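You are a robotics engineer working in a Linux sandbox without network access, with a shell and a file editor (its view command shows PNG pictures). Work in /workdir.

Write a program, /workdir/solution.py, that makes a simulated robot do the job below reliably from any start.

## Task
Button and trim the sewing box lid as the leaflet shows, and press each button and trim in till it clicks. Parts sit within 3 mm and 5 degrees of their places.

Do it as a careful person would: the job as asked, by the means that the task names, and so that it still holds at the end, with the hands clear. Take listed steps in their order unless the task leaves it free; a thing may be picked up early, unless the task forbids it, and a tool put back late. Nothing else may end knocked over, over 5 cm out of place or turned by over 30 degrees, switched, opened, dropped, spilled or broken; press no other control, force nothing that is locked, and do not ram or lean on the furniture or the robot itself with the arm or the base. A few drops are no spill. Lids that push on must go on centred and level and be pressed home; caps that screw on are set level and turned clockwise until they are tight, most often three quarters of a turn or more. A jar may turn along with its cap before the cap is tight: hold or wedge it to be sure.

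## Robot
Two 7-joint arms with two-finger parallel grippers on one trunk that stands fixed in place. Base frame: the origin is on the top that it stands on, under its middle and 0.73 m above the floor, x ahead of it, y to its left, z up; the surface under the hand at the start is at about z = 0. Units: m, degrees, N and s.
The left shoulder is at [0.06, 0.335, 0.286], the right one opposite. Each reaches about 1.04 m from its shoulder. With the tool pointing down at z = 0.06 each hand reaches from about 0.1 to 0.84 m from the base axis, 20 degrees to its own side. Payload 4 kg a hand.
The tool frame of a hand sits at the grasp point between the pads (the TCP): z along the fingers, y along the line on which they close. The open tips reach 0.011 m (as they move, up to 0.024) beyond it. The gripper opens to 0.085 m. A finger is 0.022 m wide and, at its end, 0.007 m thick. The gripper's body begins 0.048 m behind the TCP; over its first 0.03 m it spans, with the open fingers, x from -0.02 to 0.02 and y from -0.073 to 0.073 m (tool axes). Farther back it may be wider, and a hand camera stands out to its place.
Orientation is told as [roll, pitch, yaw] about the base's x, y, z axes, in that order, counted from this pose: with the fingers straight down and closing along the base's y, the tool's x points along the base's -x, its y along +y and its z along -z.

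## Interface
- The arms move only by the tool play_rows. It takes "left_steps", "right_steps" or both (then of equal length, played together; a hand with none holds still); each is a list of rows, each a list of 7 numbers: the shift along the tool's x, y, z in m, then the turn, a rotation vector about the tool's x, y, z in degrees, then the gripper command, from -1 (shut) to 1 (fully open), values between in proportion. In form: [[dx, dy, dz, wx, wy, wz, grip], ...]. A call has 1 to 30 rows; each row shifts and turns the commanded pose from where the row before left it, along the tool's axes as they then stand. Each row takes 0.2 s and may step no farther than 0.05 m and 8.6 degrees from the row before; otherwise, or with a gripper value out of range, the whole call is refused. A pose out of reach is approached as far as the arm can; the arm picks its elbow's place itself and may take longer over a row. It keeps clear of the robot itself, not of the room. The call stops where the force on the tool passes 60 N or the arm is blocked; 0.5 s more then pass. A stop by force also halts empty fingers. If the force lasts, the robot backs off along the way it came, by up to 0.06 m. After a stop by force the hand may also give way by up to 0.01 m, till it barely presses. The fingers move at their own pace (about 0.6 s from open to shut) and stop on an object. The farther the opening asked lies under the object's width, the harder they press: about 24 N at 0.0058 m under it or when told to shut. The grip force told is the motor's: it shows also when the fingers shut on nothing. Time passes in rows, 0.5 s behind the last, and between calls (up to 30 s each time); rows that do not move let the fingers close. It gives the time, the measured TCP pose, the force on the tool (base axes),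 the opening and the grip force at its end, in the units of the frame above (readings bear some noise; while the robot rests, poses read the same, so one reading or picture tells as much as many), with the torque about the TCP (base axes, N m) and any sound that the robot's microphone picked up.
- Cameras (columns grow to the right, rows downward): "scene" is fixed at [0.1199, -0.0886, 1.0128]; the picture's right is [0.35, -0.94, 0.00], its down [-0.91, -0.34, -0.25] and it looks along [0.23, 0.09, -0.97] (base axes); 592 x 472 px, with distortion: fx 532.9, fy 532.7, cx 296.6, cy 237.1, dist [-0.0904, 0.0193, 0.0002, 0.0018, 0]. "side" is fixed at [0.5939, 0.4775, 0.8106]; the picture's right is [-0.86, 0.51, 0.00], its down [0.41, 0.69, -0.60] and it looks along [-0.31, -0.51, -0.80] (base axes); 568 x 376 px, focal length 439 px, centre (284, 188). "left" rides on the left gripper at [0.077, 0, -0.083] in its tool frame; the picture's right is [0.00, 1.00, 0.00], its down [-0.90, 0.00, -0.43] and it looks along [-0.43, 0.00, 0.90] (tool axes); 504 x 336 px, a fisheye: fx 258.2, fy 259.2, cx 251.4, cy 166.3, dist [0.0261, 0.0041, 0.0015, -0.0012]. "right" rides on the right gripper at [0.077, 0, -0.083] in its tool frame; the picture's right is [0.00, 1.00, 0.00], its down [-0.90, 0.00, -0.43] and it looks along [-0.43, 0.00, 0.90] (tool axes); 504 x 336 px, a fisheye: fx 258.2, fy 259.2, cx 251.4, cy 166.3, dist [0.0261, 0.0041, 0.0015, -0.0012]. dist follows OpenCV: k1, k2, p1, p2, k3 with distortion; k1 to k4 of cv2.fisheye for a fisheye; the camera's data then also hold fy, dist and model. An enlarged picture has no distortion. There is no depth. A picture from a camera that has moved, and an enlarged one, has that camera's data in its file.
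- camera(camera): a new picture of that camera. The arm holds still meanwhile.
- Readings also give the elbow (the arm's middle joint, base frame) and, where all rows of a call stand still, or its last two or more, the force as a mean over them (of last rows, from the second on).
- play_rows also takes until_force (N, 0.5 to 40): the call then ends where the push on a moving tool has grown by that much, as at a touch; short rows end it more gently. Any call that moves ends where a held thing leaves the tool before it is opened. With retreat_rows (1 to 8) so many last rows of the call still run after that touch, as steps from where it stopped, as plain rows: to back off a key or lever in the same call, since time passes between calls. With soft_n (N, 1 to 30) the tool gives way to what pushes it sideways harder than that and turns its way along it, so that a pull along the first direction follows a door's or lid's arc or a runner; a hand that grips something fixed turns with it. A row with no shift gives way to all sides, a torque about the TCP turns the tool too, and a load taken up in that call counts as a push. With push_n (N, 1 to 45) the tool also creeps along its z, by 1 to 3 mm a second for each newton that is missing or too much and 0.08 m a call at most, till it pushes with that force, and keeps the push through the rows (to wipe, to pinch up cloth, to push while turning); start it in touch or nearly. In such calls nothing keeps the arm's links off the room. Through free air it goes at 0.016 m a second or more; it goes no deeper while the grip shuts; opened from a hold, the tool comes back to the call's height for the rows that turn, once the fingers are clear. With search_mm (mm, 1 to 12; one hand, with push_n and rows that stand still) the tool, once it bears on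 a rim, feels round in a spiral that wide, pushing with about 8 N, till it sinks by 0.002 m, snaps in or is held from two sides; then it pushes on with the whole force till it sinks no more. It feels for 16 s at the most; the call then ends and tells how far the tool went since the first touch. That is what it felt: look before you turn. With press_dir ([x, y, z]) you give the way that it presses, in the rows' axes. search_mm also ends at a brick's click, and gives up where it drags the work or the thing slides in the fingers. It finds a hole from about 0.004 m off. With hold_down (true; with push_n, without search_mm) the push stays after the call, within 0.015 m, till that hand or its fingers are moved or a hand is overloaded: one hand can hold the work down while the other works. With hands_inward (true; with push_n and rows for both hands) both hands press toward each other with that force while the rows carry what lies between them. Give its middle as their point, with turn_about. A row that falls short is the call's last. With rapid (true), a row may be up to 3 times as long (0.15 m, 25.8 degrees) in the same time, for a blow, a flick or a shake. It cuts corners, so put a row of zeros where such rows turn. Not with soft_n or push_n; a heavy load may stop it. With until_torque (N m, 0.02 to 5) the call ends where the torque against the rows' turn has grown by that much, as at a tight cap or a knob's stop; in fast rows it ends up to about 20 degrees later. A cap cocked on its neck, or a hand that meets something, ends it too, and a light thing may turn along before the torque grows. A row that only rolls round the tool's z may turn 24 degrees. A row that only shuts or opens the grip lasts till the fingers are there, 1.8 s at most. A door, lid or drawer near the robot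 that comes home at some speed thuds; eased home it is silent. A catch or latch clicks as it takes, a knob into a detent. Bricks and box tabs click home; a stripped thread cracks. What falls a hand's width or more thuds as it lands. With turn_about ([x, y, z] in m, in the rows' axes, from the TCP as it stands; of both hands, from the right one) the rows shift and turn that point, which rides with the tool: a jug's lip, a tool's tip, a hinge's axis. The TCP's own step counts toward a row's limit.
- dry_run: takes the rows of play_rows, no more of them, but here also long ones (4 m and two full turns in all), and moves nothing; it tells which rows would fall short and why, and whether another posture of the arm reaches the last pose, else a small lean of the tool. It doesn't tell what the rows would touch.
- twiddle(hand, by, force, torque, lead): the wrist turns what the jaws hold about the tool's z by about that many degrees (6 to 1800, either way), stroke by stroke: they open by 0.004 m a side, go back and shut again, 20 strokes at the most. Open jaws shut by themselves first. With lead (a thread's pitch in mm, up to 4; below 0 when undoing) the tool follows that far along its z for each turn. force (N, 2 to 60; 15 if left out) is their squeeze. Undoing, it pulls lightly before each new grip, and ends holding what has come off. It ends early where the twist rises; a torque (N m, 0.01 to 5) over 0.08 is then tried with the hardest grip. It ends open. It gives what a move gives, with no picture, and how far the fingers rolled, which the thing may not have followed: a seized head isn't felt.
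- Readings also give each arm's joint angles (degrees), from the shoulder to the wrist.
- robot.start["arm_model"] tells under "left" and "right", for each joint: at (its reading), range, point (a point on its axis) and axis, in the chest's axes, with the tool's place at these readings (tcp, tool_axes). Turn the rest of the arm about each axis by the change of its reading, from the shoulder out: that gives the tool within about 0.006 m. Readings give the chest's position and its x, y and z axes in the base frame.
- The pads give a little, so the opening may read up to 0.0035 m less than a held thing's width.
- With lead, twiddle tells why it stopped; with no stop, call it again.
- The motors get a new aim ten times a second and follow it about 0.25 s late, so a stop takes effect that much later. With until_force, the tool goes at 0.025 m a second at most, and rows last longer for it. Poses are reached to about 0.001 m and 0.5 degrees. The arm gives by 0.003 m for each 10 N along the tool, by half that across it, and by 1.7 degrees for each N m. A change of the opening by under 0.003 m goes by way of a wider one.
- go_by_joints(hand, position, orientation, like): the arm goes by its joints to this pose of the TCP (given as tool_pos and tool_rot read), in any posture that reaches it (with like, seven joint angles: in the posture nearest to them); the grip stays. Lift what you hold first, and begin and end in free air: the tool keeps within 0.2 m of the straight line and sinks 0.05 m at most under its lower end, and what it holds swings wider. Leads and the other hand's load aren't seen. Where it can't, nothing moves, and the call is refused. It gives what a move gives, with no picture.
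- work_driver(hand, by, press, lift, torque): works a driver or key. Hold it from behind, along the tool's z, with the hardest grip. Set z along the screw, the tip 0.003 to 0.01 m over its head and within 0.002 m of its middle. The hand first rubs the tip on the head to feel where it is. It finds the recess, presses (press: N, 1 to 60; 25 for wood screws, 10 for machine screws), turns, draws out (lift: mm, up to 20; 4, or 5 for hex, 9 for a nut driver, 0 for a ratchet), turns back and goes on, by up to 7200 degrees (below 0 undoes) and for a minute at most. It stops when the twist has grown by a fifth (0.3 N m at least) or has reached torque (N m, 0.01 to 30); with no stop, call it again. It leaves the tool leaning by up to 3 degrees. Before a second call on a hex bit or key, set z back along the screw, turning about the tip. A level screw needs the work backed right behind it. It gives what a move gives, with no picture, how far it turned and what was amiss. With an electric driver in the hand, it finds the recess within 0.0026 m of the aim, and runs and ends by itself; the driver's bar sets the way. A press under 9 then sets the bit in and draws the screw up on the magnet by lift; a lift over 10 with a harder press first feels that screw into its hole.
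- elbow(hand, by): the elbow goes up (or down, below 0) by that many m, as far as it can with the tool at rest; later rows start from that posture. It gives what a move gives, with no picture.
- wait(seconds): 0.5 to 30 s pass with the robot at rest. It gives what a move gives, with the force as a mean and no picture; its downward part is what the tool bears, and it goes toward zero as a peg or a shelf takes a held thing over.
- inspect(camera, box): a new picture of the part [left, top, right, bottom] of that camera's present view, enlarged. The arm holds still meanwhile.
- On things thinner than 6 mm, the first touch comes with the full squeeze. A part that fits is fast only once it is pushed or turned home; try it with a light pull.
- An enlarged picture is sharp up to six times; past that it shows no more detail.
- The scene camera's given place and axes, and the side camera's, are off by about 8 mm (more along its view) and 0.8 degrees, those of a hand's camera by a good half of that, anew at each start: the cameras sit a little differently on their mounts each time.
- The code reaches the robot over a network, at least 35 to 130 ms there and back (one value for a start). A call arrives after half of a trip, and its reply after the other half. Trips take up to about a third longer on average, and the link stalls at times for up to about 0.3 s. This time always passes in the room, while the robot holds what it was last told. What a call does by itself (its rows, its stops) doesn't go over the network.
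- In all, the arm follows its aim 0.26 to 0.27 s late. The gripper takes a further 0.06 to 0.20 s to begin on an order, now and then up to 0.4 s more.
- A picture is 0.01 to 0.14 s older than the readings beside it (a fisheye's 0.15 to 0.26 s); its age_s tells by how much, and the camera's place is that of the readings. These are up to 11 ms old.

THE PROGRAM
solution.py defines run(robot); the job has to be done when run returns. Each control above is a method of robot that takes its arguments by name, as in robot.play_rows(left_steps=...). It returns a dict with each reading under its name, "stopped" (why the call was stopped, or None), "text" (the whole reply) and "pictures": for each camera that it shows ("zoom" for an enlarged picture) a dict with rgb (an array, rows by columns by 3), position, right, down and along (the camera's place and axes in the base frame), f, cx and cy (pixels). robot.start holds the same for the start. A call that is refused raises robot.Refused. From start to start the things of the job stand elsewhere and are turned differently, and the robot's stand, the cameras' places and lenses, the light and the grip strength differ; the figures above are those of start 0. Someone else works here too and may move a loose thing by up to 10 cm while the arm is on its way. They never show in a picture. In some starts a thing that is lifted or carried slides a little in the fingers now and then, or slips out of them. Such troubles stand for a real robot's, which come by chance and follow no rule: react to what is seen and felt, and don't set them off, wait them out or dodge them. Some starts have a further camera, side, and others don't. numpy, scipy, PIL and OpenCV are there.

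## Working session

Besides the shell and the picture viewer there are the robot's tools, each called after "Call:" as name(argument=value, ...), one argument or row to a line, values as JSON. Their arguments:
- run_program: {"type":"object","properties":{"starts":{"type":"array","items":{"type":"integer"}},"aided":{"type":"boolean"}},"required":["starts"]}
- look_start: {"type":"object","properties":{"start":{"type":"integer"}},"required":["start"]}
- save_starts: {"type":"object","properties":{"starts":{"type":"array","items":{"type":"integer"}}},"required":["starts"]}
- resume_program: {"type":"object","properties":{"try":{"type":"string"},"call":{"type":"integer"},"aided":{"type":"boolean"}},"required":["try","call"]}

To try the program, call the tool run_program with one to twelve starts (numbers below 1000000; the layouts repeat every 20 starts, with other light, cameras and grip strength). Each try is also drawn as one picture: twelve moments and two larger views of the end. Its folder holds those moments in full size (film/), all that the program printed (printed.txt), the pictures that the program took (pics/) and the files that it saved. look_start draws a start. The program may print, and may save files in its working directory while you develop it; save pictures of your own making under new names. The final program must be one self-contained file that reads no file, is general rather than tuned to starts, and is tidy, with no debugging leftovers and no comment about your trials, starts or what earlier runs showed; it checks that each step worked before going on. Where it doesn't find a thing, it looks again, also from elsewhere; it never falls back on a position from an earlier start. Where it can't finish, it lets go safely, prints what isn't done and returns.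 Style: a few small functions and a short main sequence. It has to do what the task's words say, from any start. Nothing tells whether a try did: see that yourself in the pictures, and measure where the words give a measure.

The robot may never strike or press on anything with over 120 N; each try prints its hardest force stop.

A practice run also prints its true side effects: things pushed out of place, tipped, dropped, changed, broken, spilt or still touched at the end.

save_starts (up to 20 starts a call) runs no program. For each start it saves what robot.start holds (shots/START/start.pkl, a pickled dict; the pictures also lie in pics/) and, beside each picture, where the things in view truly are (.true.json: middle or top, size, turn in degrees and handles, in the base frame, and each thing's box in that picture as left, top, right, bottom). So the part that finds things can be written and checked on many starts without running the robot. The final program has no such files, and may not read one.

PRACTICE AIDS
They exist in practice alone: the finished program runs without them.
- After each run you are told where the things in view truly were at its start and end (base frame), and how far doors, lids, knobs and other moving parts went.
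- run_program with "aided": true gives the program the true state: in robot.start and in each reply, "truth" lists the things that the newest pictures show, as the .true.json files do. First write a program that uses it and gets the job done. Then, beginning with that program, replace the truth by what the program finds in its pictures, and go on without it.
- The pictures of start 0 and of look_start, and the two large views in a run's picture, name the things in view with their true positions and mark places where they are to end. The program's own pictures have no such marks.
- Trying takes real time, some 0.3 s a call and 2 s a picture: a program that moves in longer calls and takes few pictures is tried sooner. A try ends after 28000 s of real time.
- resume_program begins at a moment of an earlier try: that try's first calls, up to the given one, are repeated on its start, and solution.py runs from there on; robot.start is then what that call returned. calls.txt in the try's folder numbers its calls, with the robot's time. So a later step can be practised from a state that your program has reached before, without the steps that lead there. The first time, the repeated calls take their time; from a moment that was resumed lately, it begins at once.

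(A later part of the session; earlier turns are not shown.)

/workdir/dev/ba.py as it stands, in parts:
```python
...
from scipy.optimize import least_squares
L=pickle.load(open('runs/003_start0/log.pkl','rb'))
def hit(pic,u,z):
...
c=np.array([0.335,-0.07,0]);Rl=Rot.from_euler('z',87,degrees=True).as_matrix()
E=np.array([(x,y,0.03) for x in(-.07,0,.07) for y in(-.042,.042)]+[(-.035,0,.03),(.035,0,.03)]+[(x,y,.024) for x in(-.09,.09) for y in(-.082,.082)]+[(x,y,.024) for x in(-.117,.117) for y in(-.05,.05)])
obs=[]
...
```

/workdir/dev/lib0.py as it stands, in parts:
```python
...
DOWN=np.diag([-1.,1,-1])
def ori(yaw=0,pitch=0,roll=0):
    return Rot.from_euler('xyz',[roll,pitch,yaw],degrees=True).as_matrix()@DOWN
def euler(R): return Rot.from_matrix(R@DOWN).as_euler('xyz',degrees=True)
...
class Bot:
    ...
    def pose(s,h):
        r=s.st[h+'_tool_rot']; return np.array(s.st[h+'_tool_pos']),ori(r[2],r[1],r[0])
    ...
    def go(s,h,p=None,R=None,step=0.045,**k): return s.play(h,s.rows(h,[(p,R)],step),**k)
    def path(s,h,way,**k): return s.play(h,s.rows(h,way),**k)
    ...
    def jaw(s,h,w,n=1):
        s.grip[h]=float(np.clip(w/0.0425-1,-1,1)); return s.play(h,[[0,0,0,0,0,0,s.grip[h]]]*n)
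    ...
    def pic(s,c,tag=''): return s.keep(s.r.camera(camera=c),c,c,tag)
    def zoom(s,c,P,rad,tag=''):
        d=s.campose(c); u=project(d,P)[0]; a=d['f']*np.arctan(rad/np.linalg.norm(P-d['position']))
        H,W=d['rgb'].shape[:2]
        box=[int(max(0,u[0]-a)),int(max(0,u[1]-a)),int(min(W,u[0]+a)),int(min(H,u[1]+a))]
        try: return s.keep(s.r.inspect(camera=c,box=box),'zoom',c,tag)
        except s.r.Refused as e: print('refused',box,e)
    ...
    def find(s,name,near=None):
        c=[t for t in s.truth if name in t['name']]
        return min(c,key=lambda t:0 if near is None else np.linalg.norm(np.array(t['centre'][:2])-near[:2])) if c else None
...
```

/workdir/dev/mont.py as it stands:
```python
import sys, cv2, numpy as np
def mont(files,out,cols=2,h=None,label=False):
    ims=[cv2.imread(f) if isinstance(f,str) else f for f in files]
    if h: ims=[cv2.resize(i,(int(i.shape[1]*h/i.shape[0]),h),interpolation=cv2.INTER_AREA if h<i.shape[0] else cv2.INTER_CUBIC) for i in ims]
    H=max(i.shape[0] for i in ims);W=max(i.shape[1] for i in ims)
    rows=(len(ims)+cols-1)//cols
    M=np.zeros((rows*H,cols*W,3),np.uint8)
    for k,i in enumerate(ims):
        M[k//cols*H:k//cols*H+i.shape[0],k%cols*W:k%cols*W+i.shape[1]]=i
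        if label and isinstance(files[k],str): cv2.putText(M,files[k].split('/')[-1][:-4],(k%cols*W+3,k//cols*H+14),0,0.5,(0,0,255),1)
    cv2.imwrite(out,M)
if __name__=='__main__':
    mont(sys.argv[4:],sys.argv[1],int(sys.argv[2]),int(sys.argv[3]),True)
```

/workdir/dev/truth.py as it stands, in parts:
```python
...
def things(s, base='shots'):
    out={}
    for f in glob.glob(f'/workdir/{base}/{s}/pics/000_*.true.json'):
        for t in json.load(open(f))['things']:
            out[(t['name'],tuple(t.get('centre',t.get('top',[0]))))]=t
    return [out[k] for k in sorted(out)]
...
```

View /workdir/dev/a.png

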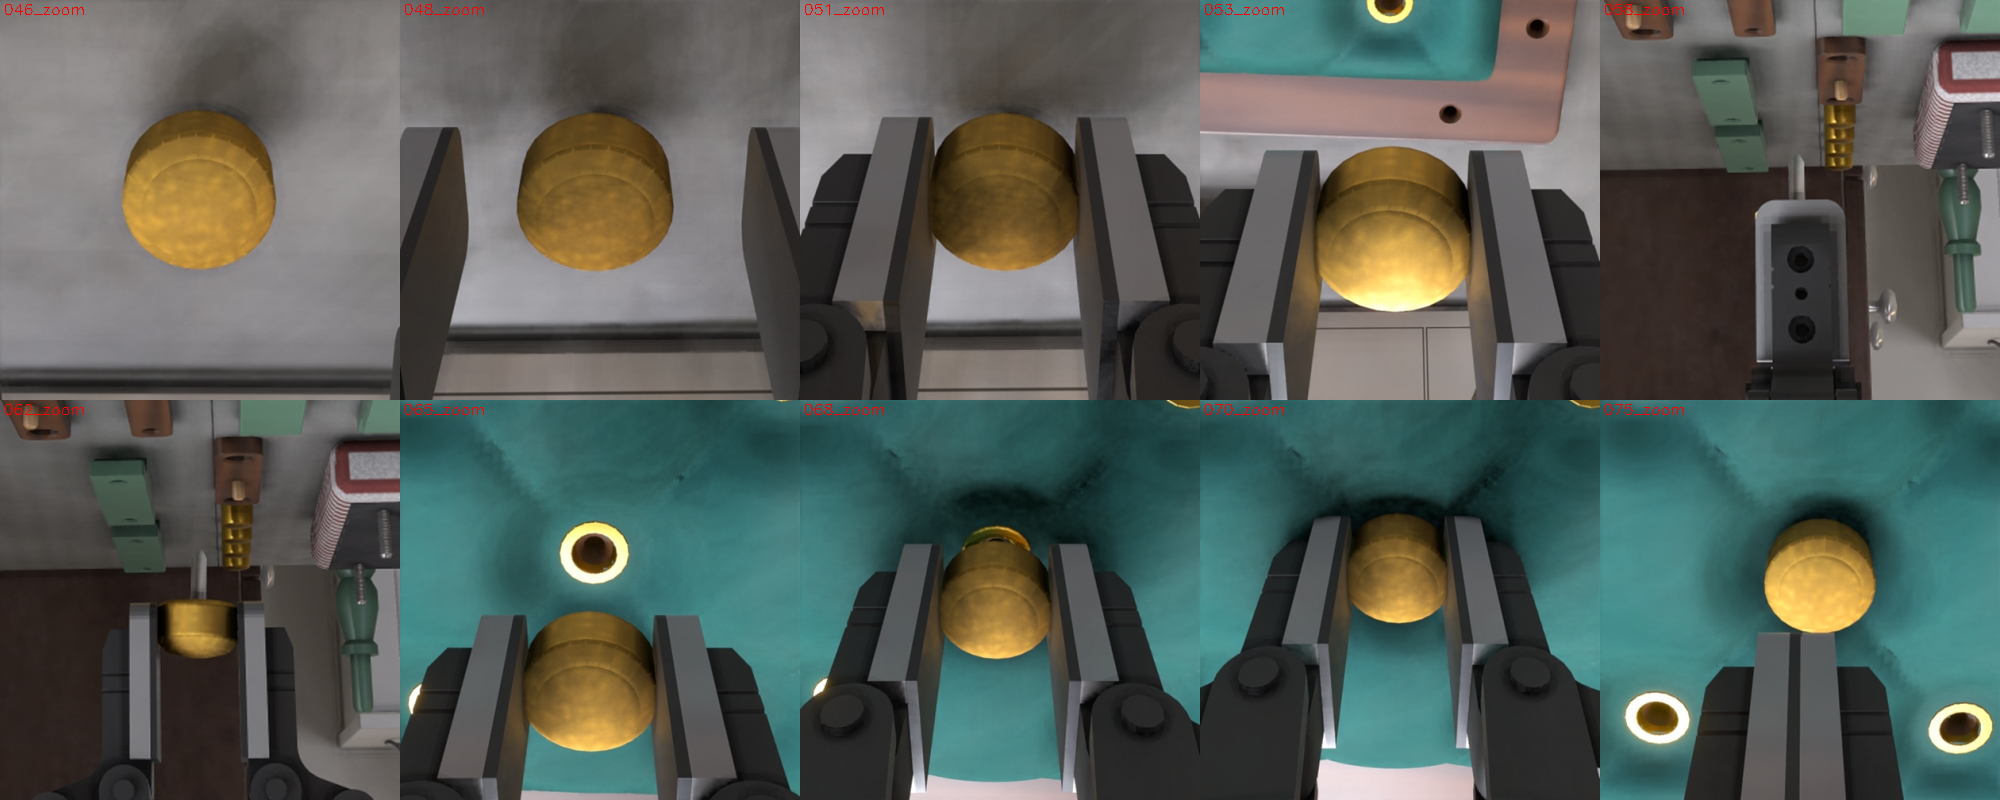

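```bash
cd /workdir; sed -i 's/003_start0/004_start0/; s/0\.03) for x/0.028) for x/; s/0,\.03)/0,.028)/g; s/\.024)/.026)/g; s/-\.09,\.09/-.092,.092/' dev/ba.py; python3 dev/ba.py; cat runs/004_start0/calls.txt | sed -n 56,66p
```

```text
rms 0.2736886261954025
[ 0.7501  2.3273 11.4631] [ 0.2757  0.1943 -0.0157] -7.381077747272722
[ 1.0107 -6.425  -9.0054] [-0.5308 -0.0249 -0.3324] -5.0176586335293365
[ 0.3356 -0.0689  0.0273] 87.44694165860828
[[ -70.1  -70.     0.     0.    70.    70.1  -35.    35.   -92.4  -93.2   91.8   91.7 -118.3 -118.2  117.9  117.9]
 [ -42.1   42.1  -42.    42.   -42.    42.     0.    -0.   -83.6   81.8  -83.8   82.2  -50.5   49.6  -50.9   49.2]
 [  27.2   27.3   27.3   27.4   27.3   27.5   27.3   27.4   24.6   22.1   25.    24.6   24.7   25.1   24.8   24.9]]
[array([-0.  , -0.05]), array([ 0.  , -0.08]), array([-0.18, -0.22]), array([0.01, 0.17]), array([0.17, 0.41]), array([0.06, 0.05]), array([ 0.1 , -0.06]), array([0.15, 0.11]), array([-0.14, -0.04]), array([-0.24, -0.18])]
rms 0.27342336337739026
[ 0.6806  2.4082 12.1702] [ 0.2978  0.2114 -0.0151] -0.002670708380552889
[ 0.9527 -6.3122 -8.4118] [-0.5053 -0.0124 -0.3329] -0.0020720009678364157
[ 0.3356 -0.0689  0.0273] 87.44737363828244
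[[ -70.1  -70.     0.     0.    70.    70.1  -35.    35.   -92.4  -93.2   91.9   91.7 -118.3 -118.2  117.9  117.9]
 [ -42.1   42.1  -42.1   42.   -42.    42.     0.    -0.   -83.6   81.8  -83.8   82.2  -50.5   49.6  -50.9   49.2]
 [  27.1   27.2   27.2   27.4   27.3   27.5   27.2   27.3   24.6   22.1   24.9   24.6   24.7   25.    24.7   24.9]]
[array([ 0.01, -0.05]), array([-0.  , -0.07]), array([-0.2 , -0.23]), array([0.02, 0.16]), array([0.17, 0.42]), array([0.07, 0.05]), array([ 0.1 , -0.05]), array([0.13, 0.1 ]), array([-0.14, -0.04]), array([-0.25, -0.17])]
left [ 0.0763  0.0002 -0.083 ] [-0.4294  0.0032  0.9031] [ 0.0029  1.     -0.0022]
left [ 0.0763  0.0006 -0.0832] [-0.4287  0.0018  0.9035] [ 0.0029  1.     -0.0006]
left [ 0.0762 -0.0003 -0.0831] [-0.4314  0.0012  0.9021] [ 0.0014  1.     -0.0006]
left [ 0.0773 -0.0004 -0.0828] [-0.4308 -0.0008  0.9024] [0.0014 1.     0.0017]
left [ 0.0776 -0.0006 -0.0829] [-0.4316 -0.0008  0.9021] [0.002  1.     0.0018]
right [ 0.0764  0.0001 -0.0821] [-0.429   0.0023  0.9033] [ 0.0027  1.     -0.0012]
right [ 0.076   0.0003 -0.0821] [-0.429   0.0026  0.9033] [ 0.0023  1.     -0.0017]
right [ 0.0773  0.0002 -0.0819] [-0.429   0.      0.9033] [0.0012 1.     0.0005]
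right [ 0.0762 -0.0001 -0.0818] [-0.4311 -0.0024  0.9023] [0.0017 1.     0.0035]
right [ 0.0769 -0.0001 -0.082 ] [-0.431  -0.0002  0.9024] [0.0028 1.     0.0016]
{'name': 'tufted sewing box lid', 'centre': [0.335, -0.07, 0.019], 'size': [0.26, 0.19, 0.037], 'yaw': 87.0, 'tilt': 0, 'foot_top_z': [0.0, 0.037]}
56 75.9 s inspect
57 78.5 s play_rows
58 78.6 s inspect
59 84.9 s play_rows
60 85.8 s play_rows
61 87.8 s play_rows
62 87.8 s inspect
63 90.5 s play_rows
64 91.3 s play_rows
65 92.1 s play_rows
66 92.8 s play_rows
```

```bash
cd /workdir
python3 - <<'E'
import sys; sys.path.insert(0,'dev')
from lib0 import *
A=[]
for s in range(20):
    st=pickle.load(open(f'shots/{s}/start.pkl','rb'))
    for h in('left','right'):
        p=st['pictures'][h];r=st[h+'_tool_rot'];R=ori(r[2],r[1],r[0]); A.append(np.r_[R.T@(p['position']-st[h+'_tool_pos']),R.T@p['along'],R.T@p['right']])
    print(s,np.round(st['left_joint angles']),np.round(st['right_joint angles']),st['left_tool_rot'],st['right_tool_rot'])
print(np.mean(A,0),np.std(A,0))
E
cat >> dev/lib0.py <<'E'
SIDE={'left':1,'right':-1}
def swing(z):
    ax=np.cross([0,0,-1.],z); n=np.linalg.norm(ax)
    return ax/n*np.arctan2(n,-z[2]) if n>1e-9 else np.zeros(3)
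def att(yaw,z=(0,0,-1)): return Rot.from_rotvec(swing(np.array(z,float)/np.linalg.norm(z))).as_matrix()@ori(yaw)
def split(h,R):
    s=swing(R[:,2]); Y=Rot.from_rotvec(-s).as_matrix()@R@DOWN; y=np.degrees(np.arctan2(Y[1,0],Y[0,0]))
    m=130*SIDE[h]; return s,(y-m+180)%360-180+m
def rows(s,h,way,step=0.045,turn=8):
    p,R=s.pose(h); out=[]
    for q,Q in way:
        q=p if q is None else np.array(q,float); Q=R if Q is None else Q
        s0,y0=split(h,R); s1,y1=split(h,Q)
        n=int(max(1,np.ceil(np.linalg.norm(q-p)/step),np.ceil((np.degrees(np.linalg.norm(s1-s0))+abs(y1-y0))/turn)))
        for i in range(1,n+1):
            N=Rot.from_rotvec(s0+(s1-s0)*i/n).as_matrix()@ori(y0+(y1-y0)*i/n)
            out.append([*map(float,R.T@(q-p)/n),*map(float,Rot.from_matrix(R.T@N).as_rotvec(degrees=True)),float(np.clip(s.grip[h],-1,1))]); R=N
        p=q
    return out
Bot.rows=rows
def fine(b,h,p,R,tol=0.0004,v=False):
    for i in range(5):
        b.play(h,b.rows(h,[(p,R)])+[[0,0,0,0,0,0,b.grip[h]]]*2)
        e=b.pose(h)[0]-p
        if v: print('   e',(e*1000).round(1),Rot.from_matrix(b.pose(h)[1]@R.T).as_rotvec(degrees=True).round(1))
        if np.linalg.norm(e)<tol*1.5: break
def play(s,h,rows,**k):
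    for i in range(0,len(rows),30):
        s.st=s.r.play_rows(**{h+'_steps':[r[:6]+[float(np.clip(r[6],-1,1))] for r in rows[i:i+30]]},**k)
        if s.st['stopped']:
            if not k: print('STOP',s.st['stopped'])
            break
    return s.st
Bot.play=play
def say(s,h,tag='',J=False):
    st=s.st; known=('time_s','left_','right_','chest','left joints','right joints')
    extra=[l[:150] if 'as much as was asked' not in l else 'FSTOP' for l in st['text'].split('\n') if not l.startswith(known)]
    print(tag,st['time_s'],(np.array(st[h+'_tool_pos'])*1000).round(1),'F',st[h+'_ft_force'],'w',st[h+'_gripper_width'],*((st[h+'_tool_rot'],np.round(st[h+'_joint angles']).astype(int)) if J else ()),extra or '')
Bot.say=say
E
cat > dev/e3.py <<'E'
def main(b):
    lid=np.array([0.3353,-0.0695,0]); Rl=Rot.from_euler('z',87.4,degrees=True).as_matrix()
    bias={h:b.cams[h]['position']-b.pose(h)[0]-b.pose(h)[1]@[0.077,0,-0.083] for h in SIDE}; print(bias)
    F=lambda h,p,R,**k: fine(b,h,np.array(p)-bias[h],R,**k)
    b.go('right',[0.35,-0.3,0.15],att(-180)); b.say('right','',1)
    b.path('left',[([0.35,0.2,0.3],att(270)),([0.35,0.15,0.33],ori(-90,-65))]); b.st=b.r.wait(seconds=0.5)
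    b.zoom('left',np.array([0.35,-0.3,0.27]),0.15,'hand')
    h='left'; b.grip[h]=0.02/0.0425-1
    F(h,[0.202,0.174,0.12],att(135)); F(h,[0.202,0.174,0.06],att(135),v=1);F(h,[0.202,0.174,0.04],att(135),v=1); b.say(h,'',1)
    b.jaw(h,0); b.say(h,'pin'); b.zoom(h,np.array([0.202,0.174,0.015]),0.03)
    b.go(h,[0.202,0.174,0.2]); 
    C=np.array([0.38,0,0.27])
    for el in (0,):
        a=np.array([0,-1,0.])
        RA=att(90,a); RB=att(-180,-a)
        b.go(h,[0.33,0.1,0.27],att(90))
        F(h,C-a*0.027,RA); b.say(h,'A',1)
        b.grip['right']=0.04/0.0425-1
        b.go('right',[0.35,-0.25,0.27])
        F('right',C+a*0.07,RB); b.say('right','B',1)
        b.zoom('right',C,0.03); b.zoom('left',C,0.03); 
        F('right',C+a*0.026,RB,v=1); b.say('right','B',1)
        b.zoom('right',C,0.03); b.pic('scene')
        b.jaw('right',0); b.say('right'); b.say('left')
        b.jaw('left',0.015); b.say('left')
        b.go('left',C-a*0.1); b.zoom('left',C,0.03); b.zoom('right',C,0.03)
    b.go('left',[0.33,0.3,0.25],att(90))
    h='right'; H=lid+Rl@[0.07,0.042,0]
    F(h,H+[0,0,0.15],att(-90)); F(h,H+[0,0,0.075],att(-90),v=1); b.say(h,'',1)
    for i in range(12):
        b.play(h,[[0,0,0.002,0,0,0,-1]]+[[0,0,0,0,0,0,-1]]*2); b.say(h,'in')
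        if b.st[h+'_ft_force'][2]>10: break
    b.zoom(h,H+[0,0,0.035],0.03)
    b.jaw(h,0.026); b.say(h)
    b.go(h,H+[0,0,0.09]); b.jaw(h,0)
    b.go(h,H+[0,0,0.072])
    for i in range(10):
        b.play(h,[[0,0,0.001,0,0,0,-1]]+[[0,0,0,0,0,0,-1]]*2); b.say(h,'press')
    b.go(h,H+[0,0,0.15])
    T=np.array([0.378,-0.334,0]); b.grip[h]=0.03/0.0425-1
    F(h,T+[0,0,0.15],att(-176)); b.zoom(h,T,0.15,'trim'); F(h,T+[0,0,0.041],att(-176)); b.jaw(h,0); b.say(h,'trim')
    b.go(h,T+[0,0,0.15]); b.pic(h)
    H=lid+Rl@[0,0.083,0]
    F(h,H+[0,0,0.15],att(-92.6)); 
    b.zoom('side',H+[0,0,0.13],0.14);b.zoom('side',H+[0,0.1,0.13],0.04)
    F(h,H+[0,0,0.065],att(-92.6),v=1); b.pic(h)
    for i in range(12):
        b.play(h,[[0,0,0.002,0,0,0,-1]]+[[0,0,0,0,0,0,-1]]*2); b.say(h,'in')
        if b.st[h+'_ft_force'][2]>25: break
    b.jaw(h,0.02); b.say(h)
    b.go(h,H+[0,0,0.09]); b.jaw(h,0)
    for x in (-0.092,0.092):
        b.go(h,lid+Rl@[x,0.083,0.07]); b.go(h,lid+Rl@[x,0.083,0.05],step=0.002,until_force=15); b.say(h,'press'); b.go(h,lid+Rl@[x,0.083,0.08])
    b.go(h,H+[0,0,0.2]);b.zoom('scene',lid,0.17)
E
cat dev/lib0.py dev/e3.py > solution.py
```

```text
0 [ -1.  20. -38.  88.  12.  76. 142.] [-44.  40. -87.  94.  41.  84. 133.] [0.0, 0.0, 0.0] [0.0, -0.1, 0.0]
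1 [ 35.  25. -18.  86.   8.  70. 126.] [  -1.   10.   34.   90.   -6.   82. -145.] [0.0, 0.0, 0.1] [0.0, 0.0, 0.0]
2 [ 48.  23.   2.  87.  -1.  70. 134.] [   1.   14.   36.   96.   -9.   73. -143.] [0.0, 0.0, 0.0] [0.0, 0.0, 0.0]
3 [ 49.  28.  -4.  80.   2.  72. 127.] [ -14.   27.   28.   82.  -13.   74. -136.] [0.0, 0.0, 0.1] [0.0, 0.0, 0.0]
4 [ 30.  39.  -7.  45.   4.  96. 145.] [104. -43.  67. 104.  39.  95. 140.] [0.0, 0.0, 0.0] [0.0, 0.0, 0.0]
5 [ 33.  43.  -9.  42.   6.  95. 141.] [ -12.   28.   32.   79.  -14.   78. -136.] [0.0, 0.0, 0.0] [0.0, 0.0, 0.0]
6 [ 35.  25. -19.  83.   8.  73. 125.] [  -7.   26.   34.   86.  -15.   72. -138.] [0.0, 0.0, 0.0] [0.0, 0.0, 0.0]
7 [ 38.  45.   4.  36.  -2.  99. 144.] [  44.   30.   82.   99.  -31.   78. -136.] [0.0, 0.0, 0.1] [0.0, 0.0, 0.0]
8 [ 48.  23.   2.  87.  -1.  70. 134.] [  17.   28.   49.   89.  -22.   73. -145.] [0.0, 0.0, 0.0] [0.0, 0.0, 0.1]
9 [ 54.  27.   4.  76.  -2.  77. 131.] [ -14.   24.   27.   88.  -12.   70. -137.] [0.0, 0.0, 0.1] [0.0, 0.0, 0.1]
10 [ 32.  42.  -8.  48.   6.  90. 142.] [ -18.   15.   23.   90.   -6.   77. -138.] [0.0, 0.0, 0.0] [0.0, 0.0, 0.0]
11 [ 43.  50.   4.  41.  -3.  89. 140.] [   1.    5.   27.   99.   -2.   76. -154.] [0.0, 0.0, 0.0] [0.0, 0.0, 0.0]
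12 [ 36.  43.  -1.  43.   1.  95. 144.] [  -4.   27.   40.   77.  -17.   82. -138.] [0.0, 0.0, 0.0] [0.0, 0.0, 0.0]
13 [ 22.  39. -22.  57.  14.  86. 140.] [116. -43.  79. 105.  42.  86. 135.] [0.0, 0.0, 0.0] [0.0, -0.1, 0.0]
14 [ 35.  42.  -2.  44.   1.  93. 144.] [ -13.   18.   28.   93.   -9.   71. -138.] [0.0, 0.0, 0.1] [0.0, 0.0, 0.0]
15 [ 11.  23. -29.  82.  11.  77. 139.] [123. -30.  76.  98.  29.  90. 131.] [0.0, 0.0, 0.0] [0.0, -0.1, 0.0]
16 [ 18.  36. -24.  56.  14.  90. 142.] [  22.   30.   60.   81.  -26.   83. -143.] [0.0, 0.0, 0.0] [0.0, -0.1, 0.1]
17 [ 14.  24. -27.  83.  11.  75. 139.] [  17.   23.   50.   91.  -18.   75. -144.] [0.0, 0.0, 0.0] [0.0, 0.0, 0.1]
18 [ 48.  20.   4.  74.  -1.  86. 135.] [ -10.   28.   31.   81.  -14.   75. -138.] [0.0, 0.0, 0.0] [0.0, 0.0, 0.0]
19 [ 39.  46.   4.  35.  -3. 100. 143.] [  -2.   21.   42.   80.  -14.   84. -137.] [0.0, 0.0, 0.0] [0.0, 0.0, 0.0]
[ 0.0768  0.0002 -0.0823 -0.4302 -0.0004  0.9027 -0.0001  1.      0.0004] [0.0005 0.0004 0.0008 0.0009 0.0012 0.0004 0.001  0.     0.001 ]
```

Call:
run_program(
  starts=[0],
  aided=true,
)

```text
start 0: the program crashed; ended at 124 s after 90 calls; force stops 0; side effects: foot top was pushed out of place; foot side0 was pushed out of place; lid trim1 is still touched; picture: runs/005_start0/film.png
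truly, at the start (base frame, m): tufted sewing box lid middle [0.335, -0.07, 0.019], turned 87.0 degrees; cream covered button middle [0.176, 0.203, 0.014], turned -100.0 degrees; yellow covered button middle [0.18, -0.1, 0.014], turned -174.0 degrees; cream covered button middle [0.439, 0.271, 0.014], turned -32.0 degrees; cream covered button middle [0.202, 0.174, 0.014], turned 15.0 degrees; yellow covered button middle [0.593, 0.163, 0.014], turned -102.0 degrees; cream covered button middle [0.499, 0.159, 0.014], turned -20.0 degrees; yellow covered button middle [0.483, 0.046, 0.014], turned 143.0 degrees; yellow covered button middle [0.383, 0.161, 0.02], turned -90.0 degrees; long nailhead trim middle [0.483, -0.121, 0.01], turned -89.0 degrees; long nailhead trim middle [0.378, -0.334, 0.017], turned 4.0 degrees; short nailhead trim middle [0.375, -0.294, 0.017], turned -86.0 degrees; short nailhead trim middle [0.451, -0.382, 0.014], turned 95.0 degrees; trim rest middle [0.376, -0.314, 0.008], turned -86.0 degrees; button block middle [0.356, 0.135, 0.01], turned -90.0 degrees; tufted lid leaflet middle [0.625, -0.09, 0.133], turned -90.0 degrees
truly, at the end (base frame, m): tufted sewing box lid middle [0.335, -0.07, 0.019], turned 87.0 degrees; cream covered button middle [0.176, 0.203, 0.014], turned -100.0 degrees; yellow covered button middle [0.18, -0.1, 0.014], turned -174.0 degrees; cream covered button middle [0.439, 0.271, 0.014], turned -32.0 degrees; cream covered button middle [0.112, 0.158, 0.014], turned 19.0 degrees; yellow covered button middle [0.593, 0.163, 0.014], turned -102.0 degrees; cream covered button middle [0.499, 0.159, 0.014], turned -20.0 degrees; yellow covered button middle [0.483, 0.046, 0.014], turned 143.0 degrees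; yellow covered button middle [0.383, 0.161, 0.02], turned -90.0 degrees; long nailhead trim middle [0.483, -0.121, 0.01], turned -89.0 degrees; long nailhead trim middle [0.252, -0.064, 0.126], turned 87.0 degrees; short nailhead trim middle [0.375, -0.294, 0.017], turned -86.0 degrees; short nailhead trim middle [0.451, -0.382, 0.014], turned 95.0 degrees; long footstool rail middle [0.314, 0.345, 0.01], turned -90.0 degrees; cross stretcher middle [0.381, 0.345, 0.006], turned -90.0 degrees; long footstool rail middle [0.246, 0.345, 0.01], turned -90.0 degrees
95.9   2.9  54.4] F [0.2, 0.2, 0.1] w 0.0 ['hardest press of base, trunk or arm so far: 62 N', 'stops so far: 4']
in 82.9 [295.9   2.9  52.3] F [0.8, -0.1, -0.3] w 0.0 ['hardest press of base, trunk or arm so far: 62 N', 'stops so far: 4']
 84.1 [295.9   3.   52.7] F [-1.2, -0.5, 1.1] w 0.0257 ['hardest press of base, trunk or arm so far: 62 N', 'stops so far: 4']
press 88.0 [296.7   2.   70.9] F [-0.2, -0.1, 0.3] w 0.0 ['hardest press of base, trunk or arm so far: 62 N', 'stops so far: 4']
press 89.2 [296.9   2.1  69.9] F [-0.5, -0.5, -1.0] w 0.0 ['hardest press of base, trunk or arm so far: 62 N', 'stops so far: 4']
press 90.3 [297.    2.2  68.8] F [-0.6, -0.4, -0.7] w 0.0 ['hardest press of base, trunk or arm so far: 62 N', 'stops so far: 4']
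press 91.5 [296.9   2.1  66.6] F [-0.2, -0.6, -0.3] w 0.0 ['hardest press of base, trunk or arm so far: 62 N', 'stops so far: 4']
press 92.7 [296.9   1.9  65.7] F [0.4, 0.2, 0.7] w 0.0 ['hardest press of base, trunk or arm so far: 62 N', 'stops so far: 4']
press 93.8 [296.8   2.   64.7] F [0.8, -0.6, 0.2] w 0.0 ['hardest press of base, trunk or arm so far: 62 N', 'stops so far: 4']
press 95.2 [296.9   2.1  63.7] F [0.0, -0.1, -0.5] w 0.0 ['hardest press of base, trunk or arm so far: 62 N', 'stops so far: 4']
press 96.3 [297.1   2.1  62.6] F [-0.8, -0.2, -0.4] w 0.0 ['hardest press of base, trunk or arm so far: 62 N', 'stops so far: 4']
press 97.5 [297.1   2.2  62.7] F [-0.4, 0.2, -0.6] w 0.0 ['hardest press of base, trunk or arm so far: 62 N', 'stops so far: 4']
press 98.7 [296.8   2.2  60.5] F [0.5, -1.0, -0.4] w 0.0 ['hardest press of base, trunk or arm so far: 62 N', 'stops so far: 4']
trim 115.0 [ 376.6 -334.6   41.7] F [-0.6, 0.1, 0.1] w 0.014 ['hardest press of base, trunk or arm so far: 62 N', 'stops so far: 4']
Traceback (most recent call last):
  File "solution.py", line 82, in run
    try: main(b)
         ~~~~^^^
  File "solution.py", line 167, in main
    b.zoom('side',H+[0,0,0.13],0.14);b.zoom('side',H+[0,0.1,0.13],0.04)
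    ~~~~~~^^^^^^^^^^^^^^^^^^^^^^^^^^
  File "solution.py", line 64, in zoom
    d=s.campose(c); u=project(d,P)[0]; a=d['f']*np.arctan(rad/np.linalg.norm(P-d['position']))
  File "solution.py", line 54, in campose
    d=dict(s.cams[c])
           ~~~~~~^^^
KeyError: 'side'
```

```bash
cd /workdir; d=$(ls -d runs/* | tail -1); echo $d; head -n -25 $d/printed.txt ; python3 dev/mont.py dev/a.png 4 340 $(ls $d/pics/*.png | tail -n +5)
```

```text
runs/005_start0
{'left': array([0.0006, 0.0003, 0.0002]), 'right': array([ 0.0005,  0.0002, -0.001 ])}
 5.2 [ 350.7 -299.3  149.5] F [0.5, 0.1, -1.1] w 0.0854 [0.0, 0.1, 179.7] [-24  15 -36 126  14  42 -21] 
   e [ 1.6 -0.4 10.4] [0.5 0.6 0. ]
   e [ 2.1 -1.2  8.7] [0.5 0.5 0. ]
   e [ 2.  -1.1  6.7] [0.5 0.5 0. ]
   e [ 2.1 -1.2  6. ] [0.5 0.5 0. ]
   e [ 2.6 -2.4  4.3] [0.5 0.5 0. ]
   e [ 2.7 -2.8 21.4] [ 0.5  0.4 -0. ]
   e [ 3.3 -3.2 18.4] [0.9 0.6 0.1]
   e [ 3.4 -4.2 16. ] [0.9 0.6 0.1]
   e [ 3.6 -4.1 14.5] [ 0.9  0.6 -0. ]
   e [ 4.  -4.3 12.9] [0.9 0.6 0.1]
 33.5 [205.4 169.4  52.7] F [0.0, 0.0, 0.1] w 0.0202 [-0.2, -1.1, 135.1] [ -2  62 -86 145  75  65 -94] ['left hand out of reach, approached as far as the arm can: row 1 (row 1: joint 4 at its end (1 is at the shoulder); short by 0.014 m and 1.0 degrees)']
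pin 34.6 [205.3 169.3  52.7] F [0.1, -0.3, 0.3] w 0.0 
STOP stopped in row 13 (left hand): the arm was blocked (upper arm on something outside); the commanded pose is now the measured one
STOP stopped in row 3 (left hand): the arm was blocked (upper arm on something outside); the commanded pose is now the measured one
STOP stopped in row 3 (left hand): the arm was blocked (upper arm on something outside); the commanded pose is now the measured one
STOP stopped in row 3 (left hand): the arm was blocked (upper arm on something outside); the commanded pose is now the measured one
A 46.3 [378.9  25.9 270.4] F [0.5, 0.3, -0.2] w 0.0 [-141.6, 89.9, -51.9] [ -40  121 -116  129   83   40   15] ['the left upper arm leant on something, up to 12 N', 'hardest press of base, trunk or arm so far: 62 N', 'stops so far: 4']
B 52.0 [379.3 -69.9 270.7] F [1.2, 0.6, 0.8] w 0.0404 [-90.2, 0.4, -180.0] [-41  57 -46 129 -73  55  78] ['the left upper arm leant on something, up to 9 N', 'hardest press of base, trunk or arm so far: 62 N', 'stops so far: 4']
   e [0.3 0.3 0.3] [ 0.   0.1 -0.1]
B 53.3 [379.8 -25.9 271.3] F [-1.3, -0.3, -0.2] w 0.0404 [-90.0, -0.1, 179.9] [-35  59 -48 130 -82  51  83] ['the left upper arm leant on something, up to 10 N', 'hardest press of base, trunk or arm so far: 62 N', 'stops so far: 4']
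 54.5 [379.8 -26.  271.4] F [-0.2, -0.2, 0.2] w 0.0 ['the left upper arm leant on something, up to 10 N', 'hardest press of base, trunk or arm so far: 62 N', 'stops so far: 4']
 54.5 [379.3  26.3 270.3] F [0.2, 0.4, -0.5] w 0.0 ['the left upper arm leant on something, up to 10 N', 'hardest press of base, trunk or arm so far: 62 N', 'stops so far: 4']
 55.5 [378.6  26.4 269.9] F [-0.3, -0.3, -0.4] w 0.0148 ['the left upper arm leant on something, up to 11 N', 'hardest press of base, trunk or arm so far: 62 N', 'stops so far: 4']
   e [ 0.4  0.3 -0.2] [ 0.  -0.1 -0. ]
 68.9 [296.4   2.4  75.8] F [0.3, 0.2, 0.7] w 0.0 [0.1, 0.0, -90.0] [ 45  33 -14 112  13  36  23] ['hardest press of base, trunk or arm so far: 62 N', 'stops so far: 4']
in 70.0 [295.5   2.3  73.5] F [-0.3, -0.5, 1.1] w 0.0 ['hardest press of base, trunk or arm so far: 62 N', 'stops so far: 4']
in 71.2 [296.1   1.3  71.5] F [-0.1, 0.0, -0.2] w 0.0 ['hardest press of base, trunk or arm so far: 62 N', 'stops so far: 4']
in 72.4 [295.7   2.2  69.6] F [-0.5, -0.3, 0.4] w 0.0 ['hardest press of base, trunk or arm so far: 62 N', 'stops so far: 4']
in 73.5 [295.6   2.2  67.4] F [-0.3, -0.2, 0.6] w 0.0 ['hardest press of base, trunk or arm so far: 62 N', 'stops so far: 4']
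in 74.7 [295.6   2.1  65.5] F [0.4, 0.6, -0.7] w 0.0 ['hardest press of base, trunk or arm so far: 62 N', 'stops so far: 4']
in 75.9 [295.9   2.8  63.1] F [-0.7, 0.4, 0.5] w 0.0 ['hardest press of base, trunk or arm so far: 62 N', 'stops so far: 4']
in 77.0 [296.    3.2  61.8] F [0.4, 0.4, -0.2] w 0.0 ['hardest press of base, trunk or arm so far: 62 N', 'stops so far: 4']
in 78.2 [295.3   2.9  59.7] F [0.0, 0.4, -0.3] w 0.0 ['hardest press of base, trunk or arm so far: 62 N', 'stops so far: 4']
in 79.4 [295.3   2.8  58.6] F [-0.6, -0.1, 1.1] w 0.0 ['hardest press of base, trunk or arm so far: 62 N', 'stops so far: 4']
in 80.5 [296.1   3.   56.3] F [-0.6, 0.8, -0.2] w 0.0 ['hardest press of base, trunk or arm so far: 62 N', 'stops so far: 4']
in 81.7 [295.9   2.9  54.4] F [0.2, 0.2, 0.1] w 0.0 ['hardest press of base, trunk or arm so far: 62 N', 'stops so far: 4']
in 82.9 [295.9   2.9  52.3] F [0.8, -0.1, -0.3] w 0.0 ['hardest press of base, trunk or arm so far: 62 N', 'stops so far: 4']
 84.1 [295.9   3.   52.7] F [-1.2, -0.5, 1.1] w 0.0257 ['hardest press of base, trunk or arm so far: 62 N', 'stops so far: 4']
press 88.0 [296.7   2.   70.9] F [-0.2, -0.1, 0.3] w 0.0 ['hardest press of base, trunk or arm so far: 62 N', 'stops so far: 4']
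press 89.2 [296.9   2.1  69.9] F [-0.5, -0.5, -1.0] w 0.0 ['hardest press of base, trunk or arm so far: 62 N', 'stops so far: 4']
press 90.3 [297.    2.2  68.8] F [-0.6, -0.4, -0.7] w 0.0 ['hardest press of base, trunk or arm so far: 62 N', 'stops so far: 4']
```

View /workdir/dev/a.png

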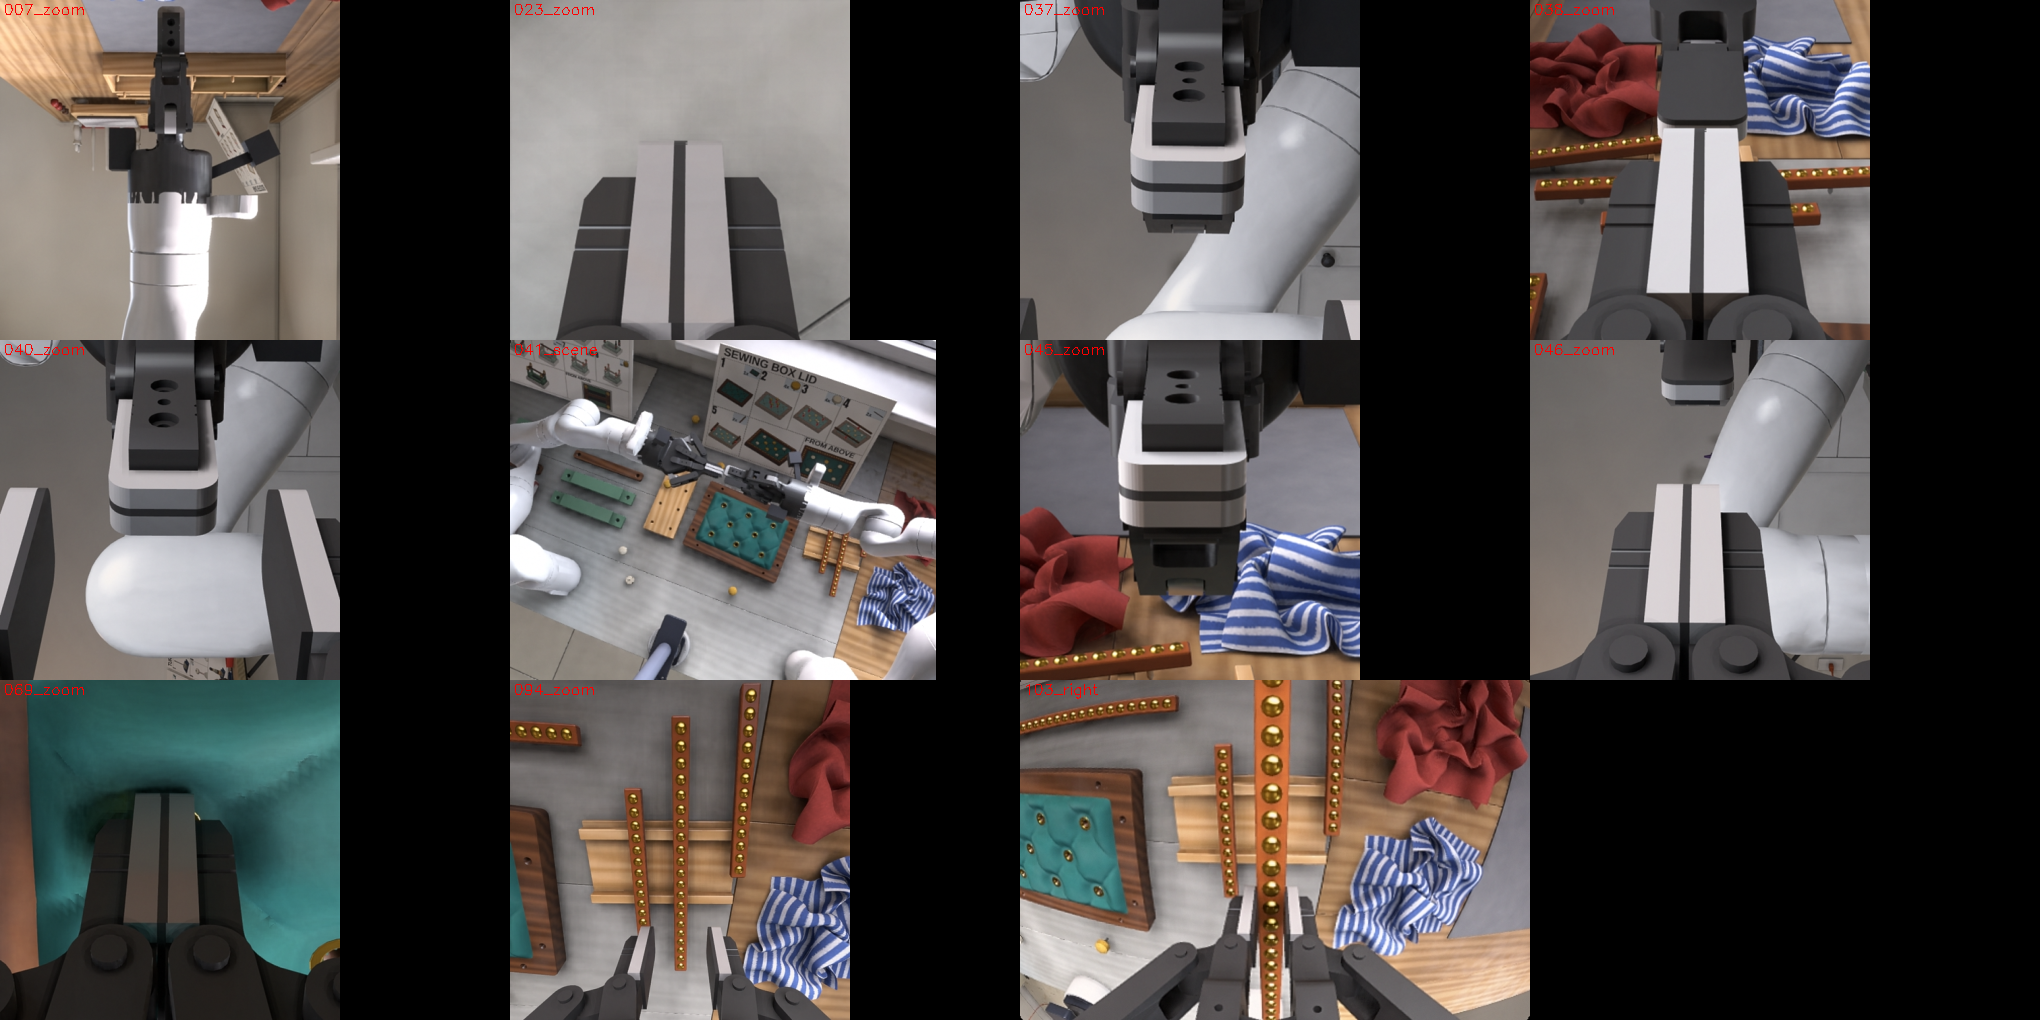

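```bash
cd /workdir
cat >> dev/lib0.py <<'E'
def posture(h,p,R):
    M=np.diag([1.,SIDE[h],1]); p=M@p; R=M@R@M
    d=p-0.3095*R[:,2]-[0.06,0.335,0.286]; r=np.linalg.norm(d); a,c=0.4208,0.3143
    az=np.arctan2(d[1],d[0]); j2=np.arccos(d[2]/r)-np.arccos((a*a+r*r-c*c)/(2*a*r)); j4=np.pi-np.arccos((a*a+c*c-r*r)/(2*a*c))
    W=Rot.from_euler('ZY',[az,j2+j4]).as_matrix().T@R
    j5,j6,j7=Rot.from_matrix(W).as_euler('ZYZ',degrees=True); j7+=180
    if abs(j5)>110: j5,j6,j7=j5+180,-j6,j7+180
    return (np.r_[np.degrees([-az,j2,0,j4]),j5,j6,j7]+180)%360-180
def jgo(b,h,p,R,v=True):
    q=posture(h,np.array(p,float),R); t=b.st['time_s']
    try: b.st=b.r.go_by_joints(hand=h,position=[float(x) for x in p],orientation=[float(x) for x in euler(R)],like=[float(x) for x in np.clip(q,-170,170)])
    except b.r.Refused as e: print('REF',q.round(),e); return
    if v: print('jgo',h,round(b.st['time_s']-t,1),((b.pose(h)[0]-p)*1000).round(1),q.round().astype(int),np.round(b.st[h+'_joint angles']-q).astype(int),b.st['stopped'] or '')
E
cat > dev/e4.py <<'E'
def prof(b,h,n,dz,lim):
    out=[]
    for i in range(n):
        b.play(h,[[0,0,dz,0,0,0,b.grip[h]]]+[[0,0,0,0,0,0,b.grip[h]]]*2); F=b.st[h+'_ft_force']
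        out.append(f"{b.st[h+'_tool_pos'][2]*1000:.1f}:{F[2]:.0f}/{np.hypot(F[0],F[1]):.0f}"+(' '+str(b.st['heard']) if 'heard' in b.st else ''))
        if F[2]>lim: break
    print(out)
def main(b):
    lid=np.array([0.353,-0.130,0]); Rl=Rot.from_euler('z',88,degrees=True).as_matrix()
    bias={h:b.cams[h]['position']-b.pose(h)[0]-b.pose(h)[1]@[0.0768,0,-0.0825] for h in SIDE}; print(bias)
    F=lambda h,p,R,**k: fine(b,h,np.array(p)-bias[h],R,**k)
    jgo(b,'right',b.pose('right')[0],att(-30))
    jgo(b,'right',[0.38,-0.45,0.33],att(-90))
    jgo(b,'left',[0.4,0.1,0.33],att(0)); b.pic('left','leaf')
    jgo(b,'left',[0.36,-0.14,0.3],ori(0,-25)); b.st=b.r.wait(seconds=0.5);b.pic('left','leaf')
    jgo(b,'left',[0.42,0.2,0.2],ori(-30,-25)); b.st=b.r.wait(seconds=0.5);b.pic('left','leaf')
    h='left'
    jgo(b,h,[0.17,0.0,0.15],att(180)); b.st=b.r.wait(seconds=0.5); b.pic(h,'mast')
    jgo(b,h,[0.14,-0.08,0.15],att(130)); b.st=b.r.wait(seconds=0.5); b.pic(h,'mast')
    b.grip[h]=-0.1
    for xy,yaws in (([0.098,0.001],(180,90,0)),([0.076,0.049],(180,200,230,270))):
        for y in yaws:
            print(xy,y,b.r.dry_run(left_steps=b.rows(h,[([0.17,0,0.15],att(y)),(xy+[0.15],None),(xy+[0.04],None)],0.05,60))['text'][:230])
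    B=np.array([0.221,0.022,0]); 
    jgo(b,h,B+[0,0,0.13],att(90)); F(h,B+[0,0,0.07],att(90)); b.pic(h); B[:2]=b.find('yellow',B)['centre'][:2]; print(B)
    F(h,B+[0,0,0.07],att(90));F(h,B+[0,0,0.040],att(90)); b.jaw(h,0); b.say(h)
    b.go(h,B+[0,0,0.13]); H=lid+Rl@[0.035,0,0]
    jgo(b,h,H+[0,0,0.13],att(90)); F(h,H+[0,0,0.072],att(90)); prof(b,h,13,0.0015,10)
    b.jaw(h,0.026); b.say(h)
    b.go(h,H+[0,0,0.09]); b.jaw(h,0); b.pic(h); print(b.find('yellow',H),b.find('box lid')['centre'])
    b.go(h,H+[0,0,0.070]); prof(b,h,10,0.001,15)
    b.go(h,H+[0,0,0.15]); jgo(b,h,[0.38,0.4,0.33],att(90))
    h='right'; T=np.array([0.388,-0.299,0]); b.grip[h]=0.03/0.0425-1
    jgo(b,h,T+[0,0,0.13],att(-182)); F(h,T+[0,0,0.07],att(-182)); F(h,T+[0,0,0.041],att(-182)); b.jaw(h,0); b.say(h,'trim')
    b.go(h,T+[0,0,0.15])
    H=lid+Rl@[0,0.083,0]
    jgo(b,h,H+[0,0,0.15],att(-92)); b.st=b.r.wait(seconds=0.5)
    b.cams['side']=b.r.start['pictures']['side']
    b.zoom('side',H+[0,0.1,0.13],0.04)
    F(h,H+[0,0,0.065],att(-92)); prof(b,h,16,0.0015,25)
    b.jaw(h,0.02); b.say(h)
    b.go(h,H+[0,0,0.09]); b.jaw(h,0); b.pic(h); print(b.find('long nail',H),b.find('box lid')['centre'])
    for x in (-0.092,0.092):
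        b.go(h,lid+Rl@[x,0.083,0.08]); b.go(h,lid+Rl@[x,0.083,0.065]); prof(b,h,12,0.001,20); b.go(h,lid+Rl@[x,0.083,0.08])
    b.go(h,H+[0,0,0.2]);b.zoom('scene',lid,0.17); print(b.find('long nail',H))
E
cat dev/lib0.py dev/e4.py > solution.py
```

```text
(no output)
```

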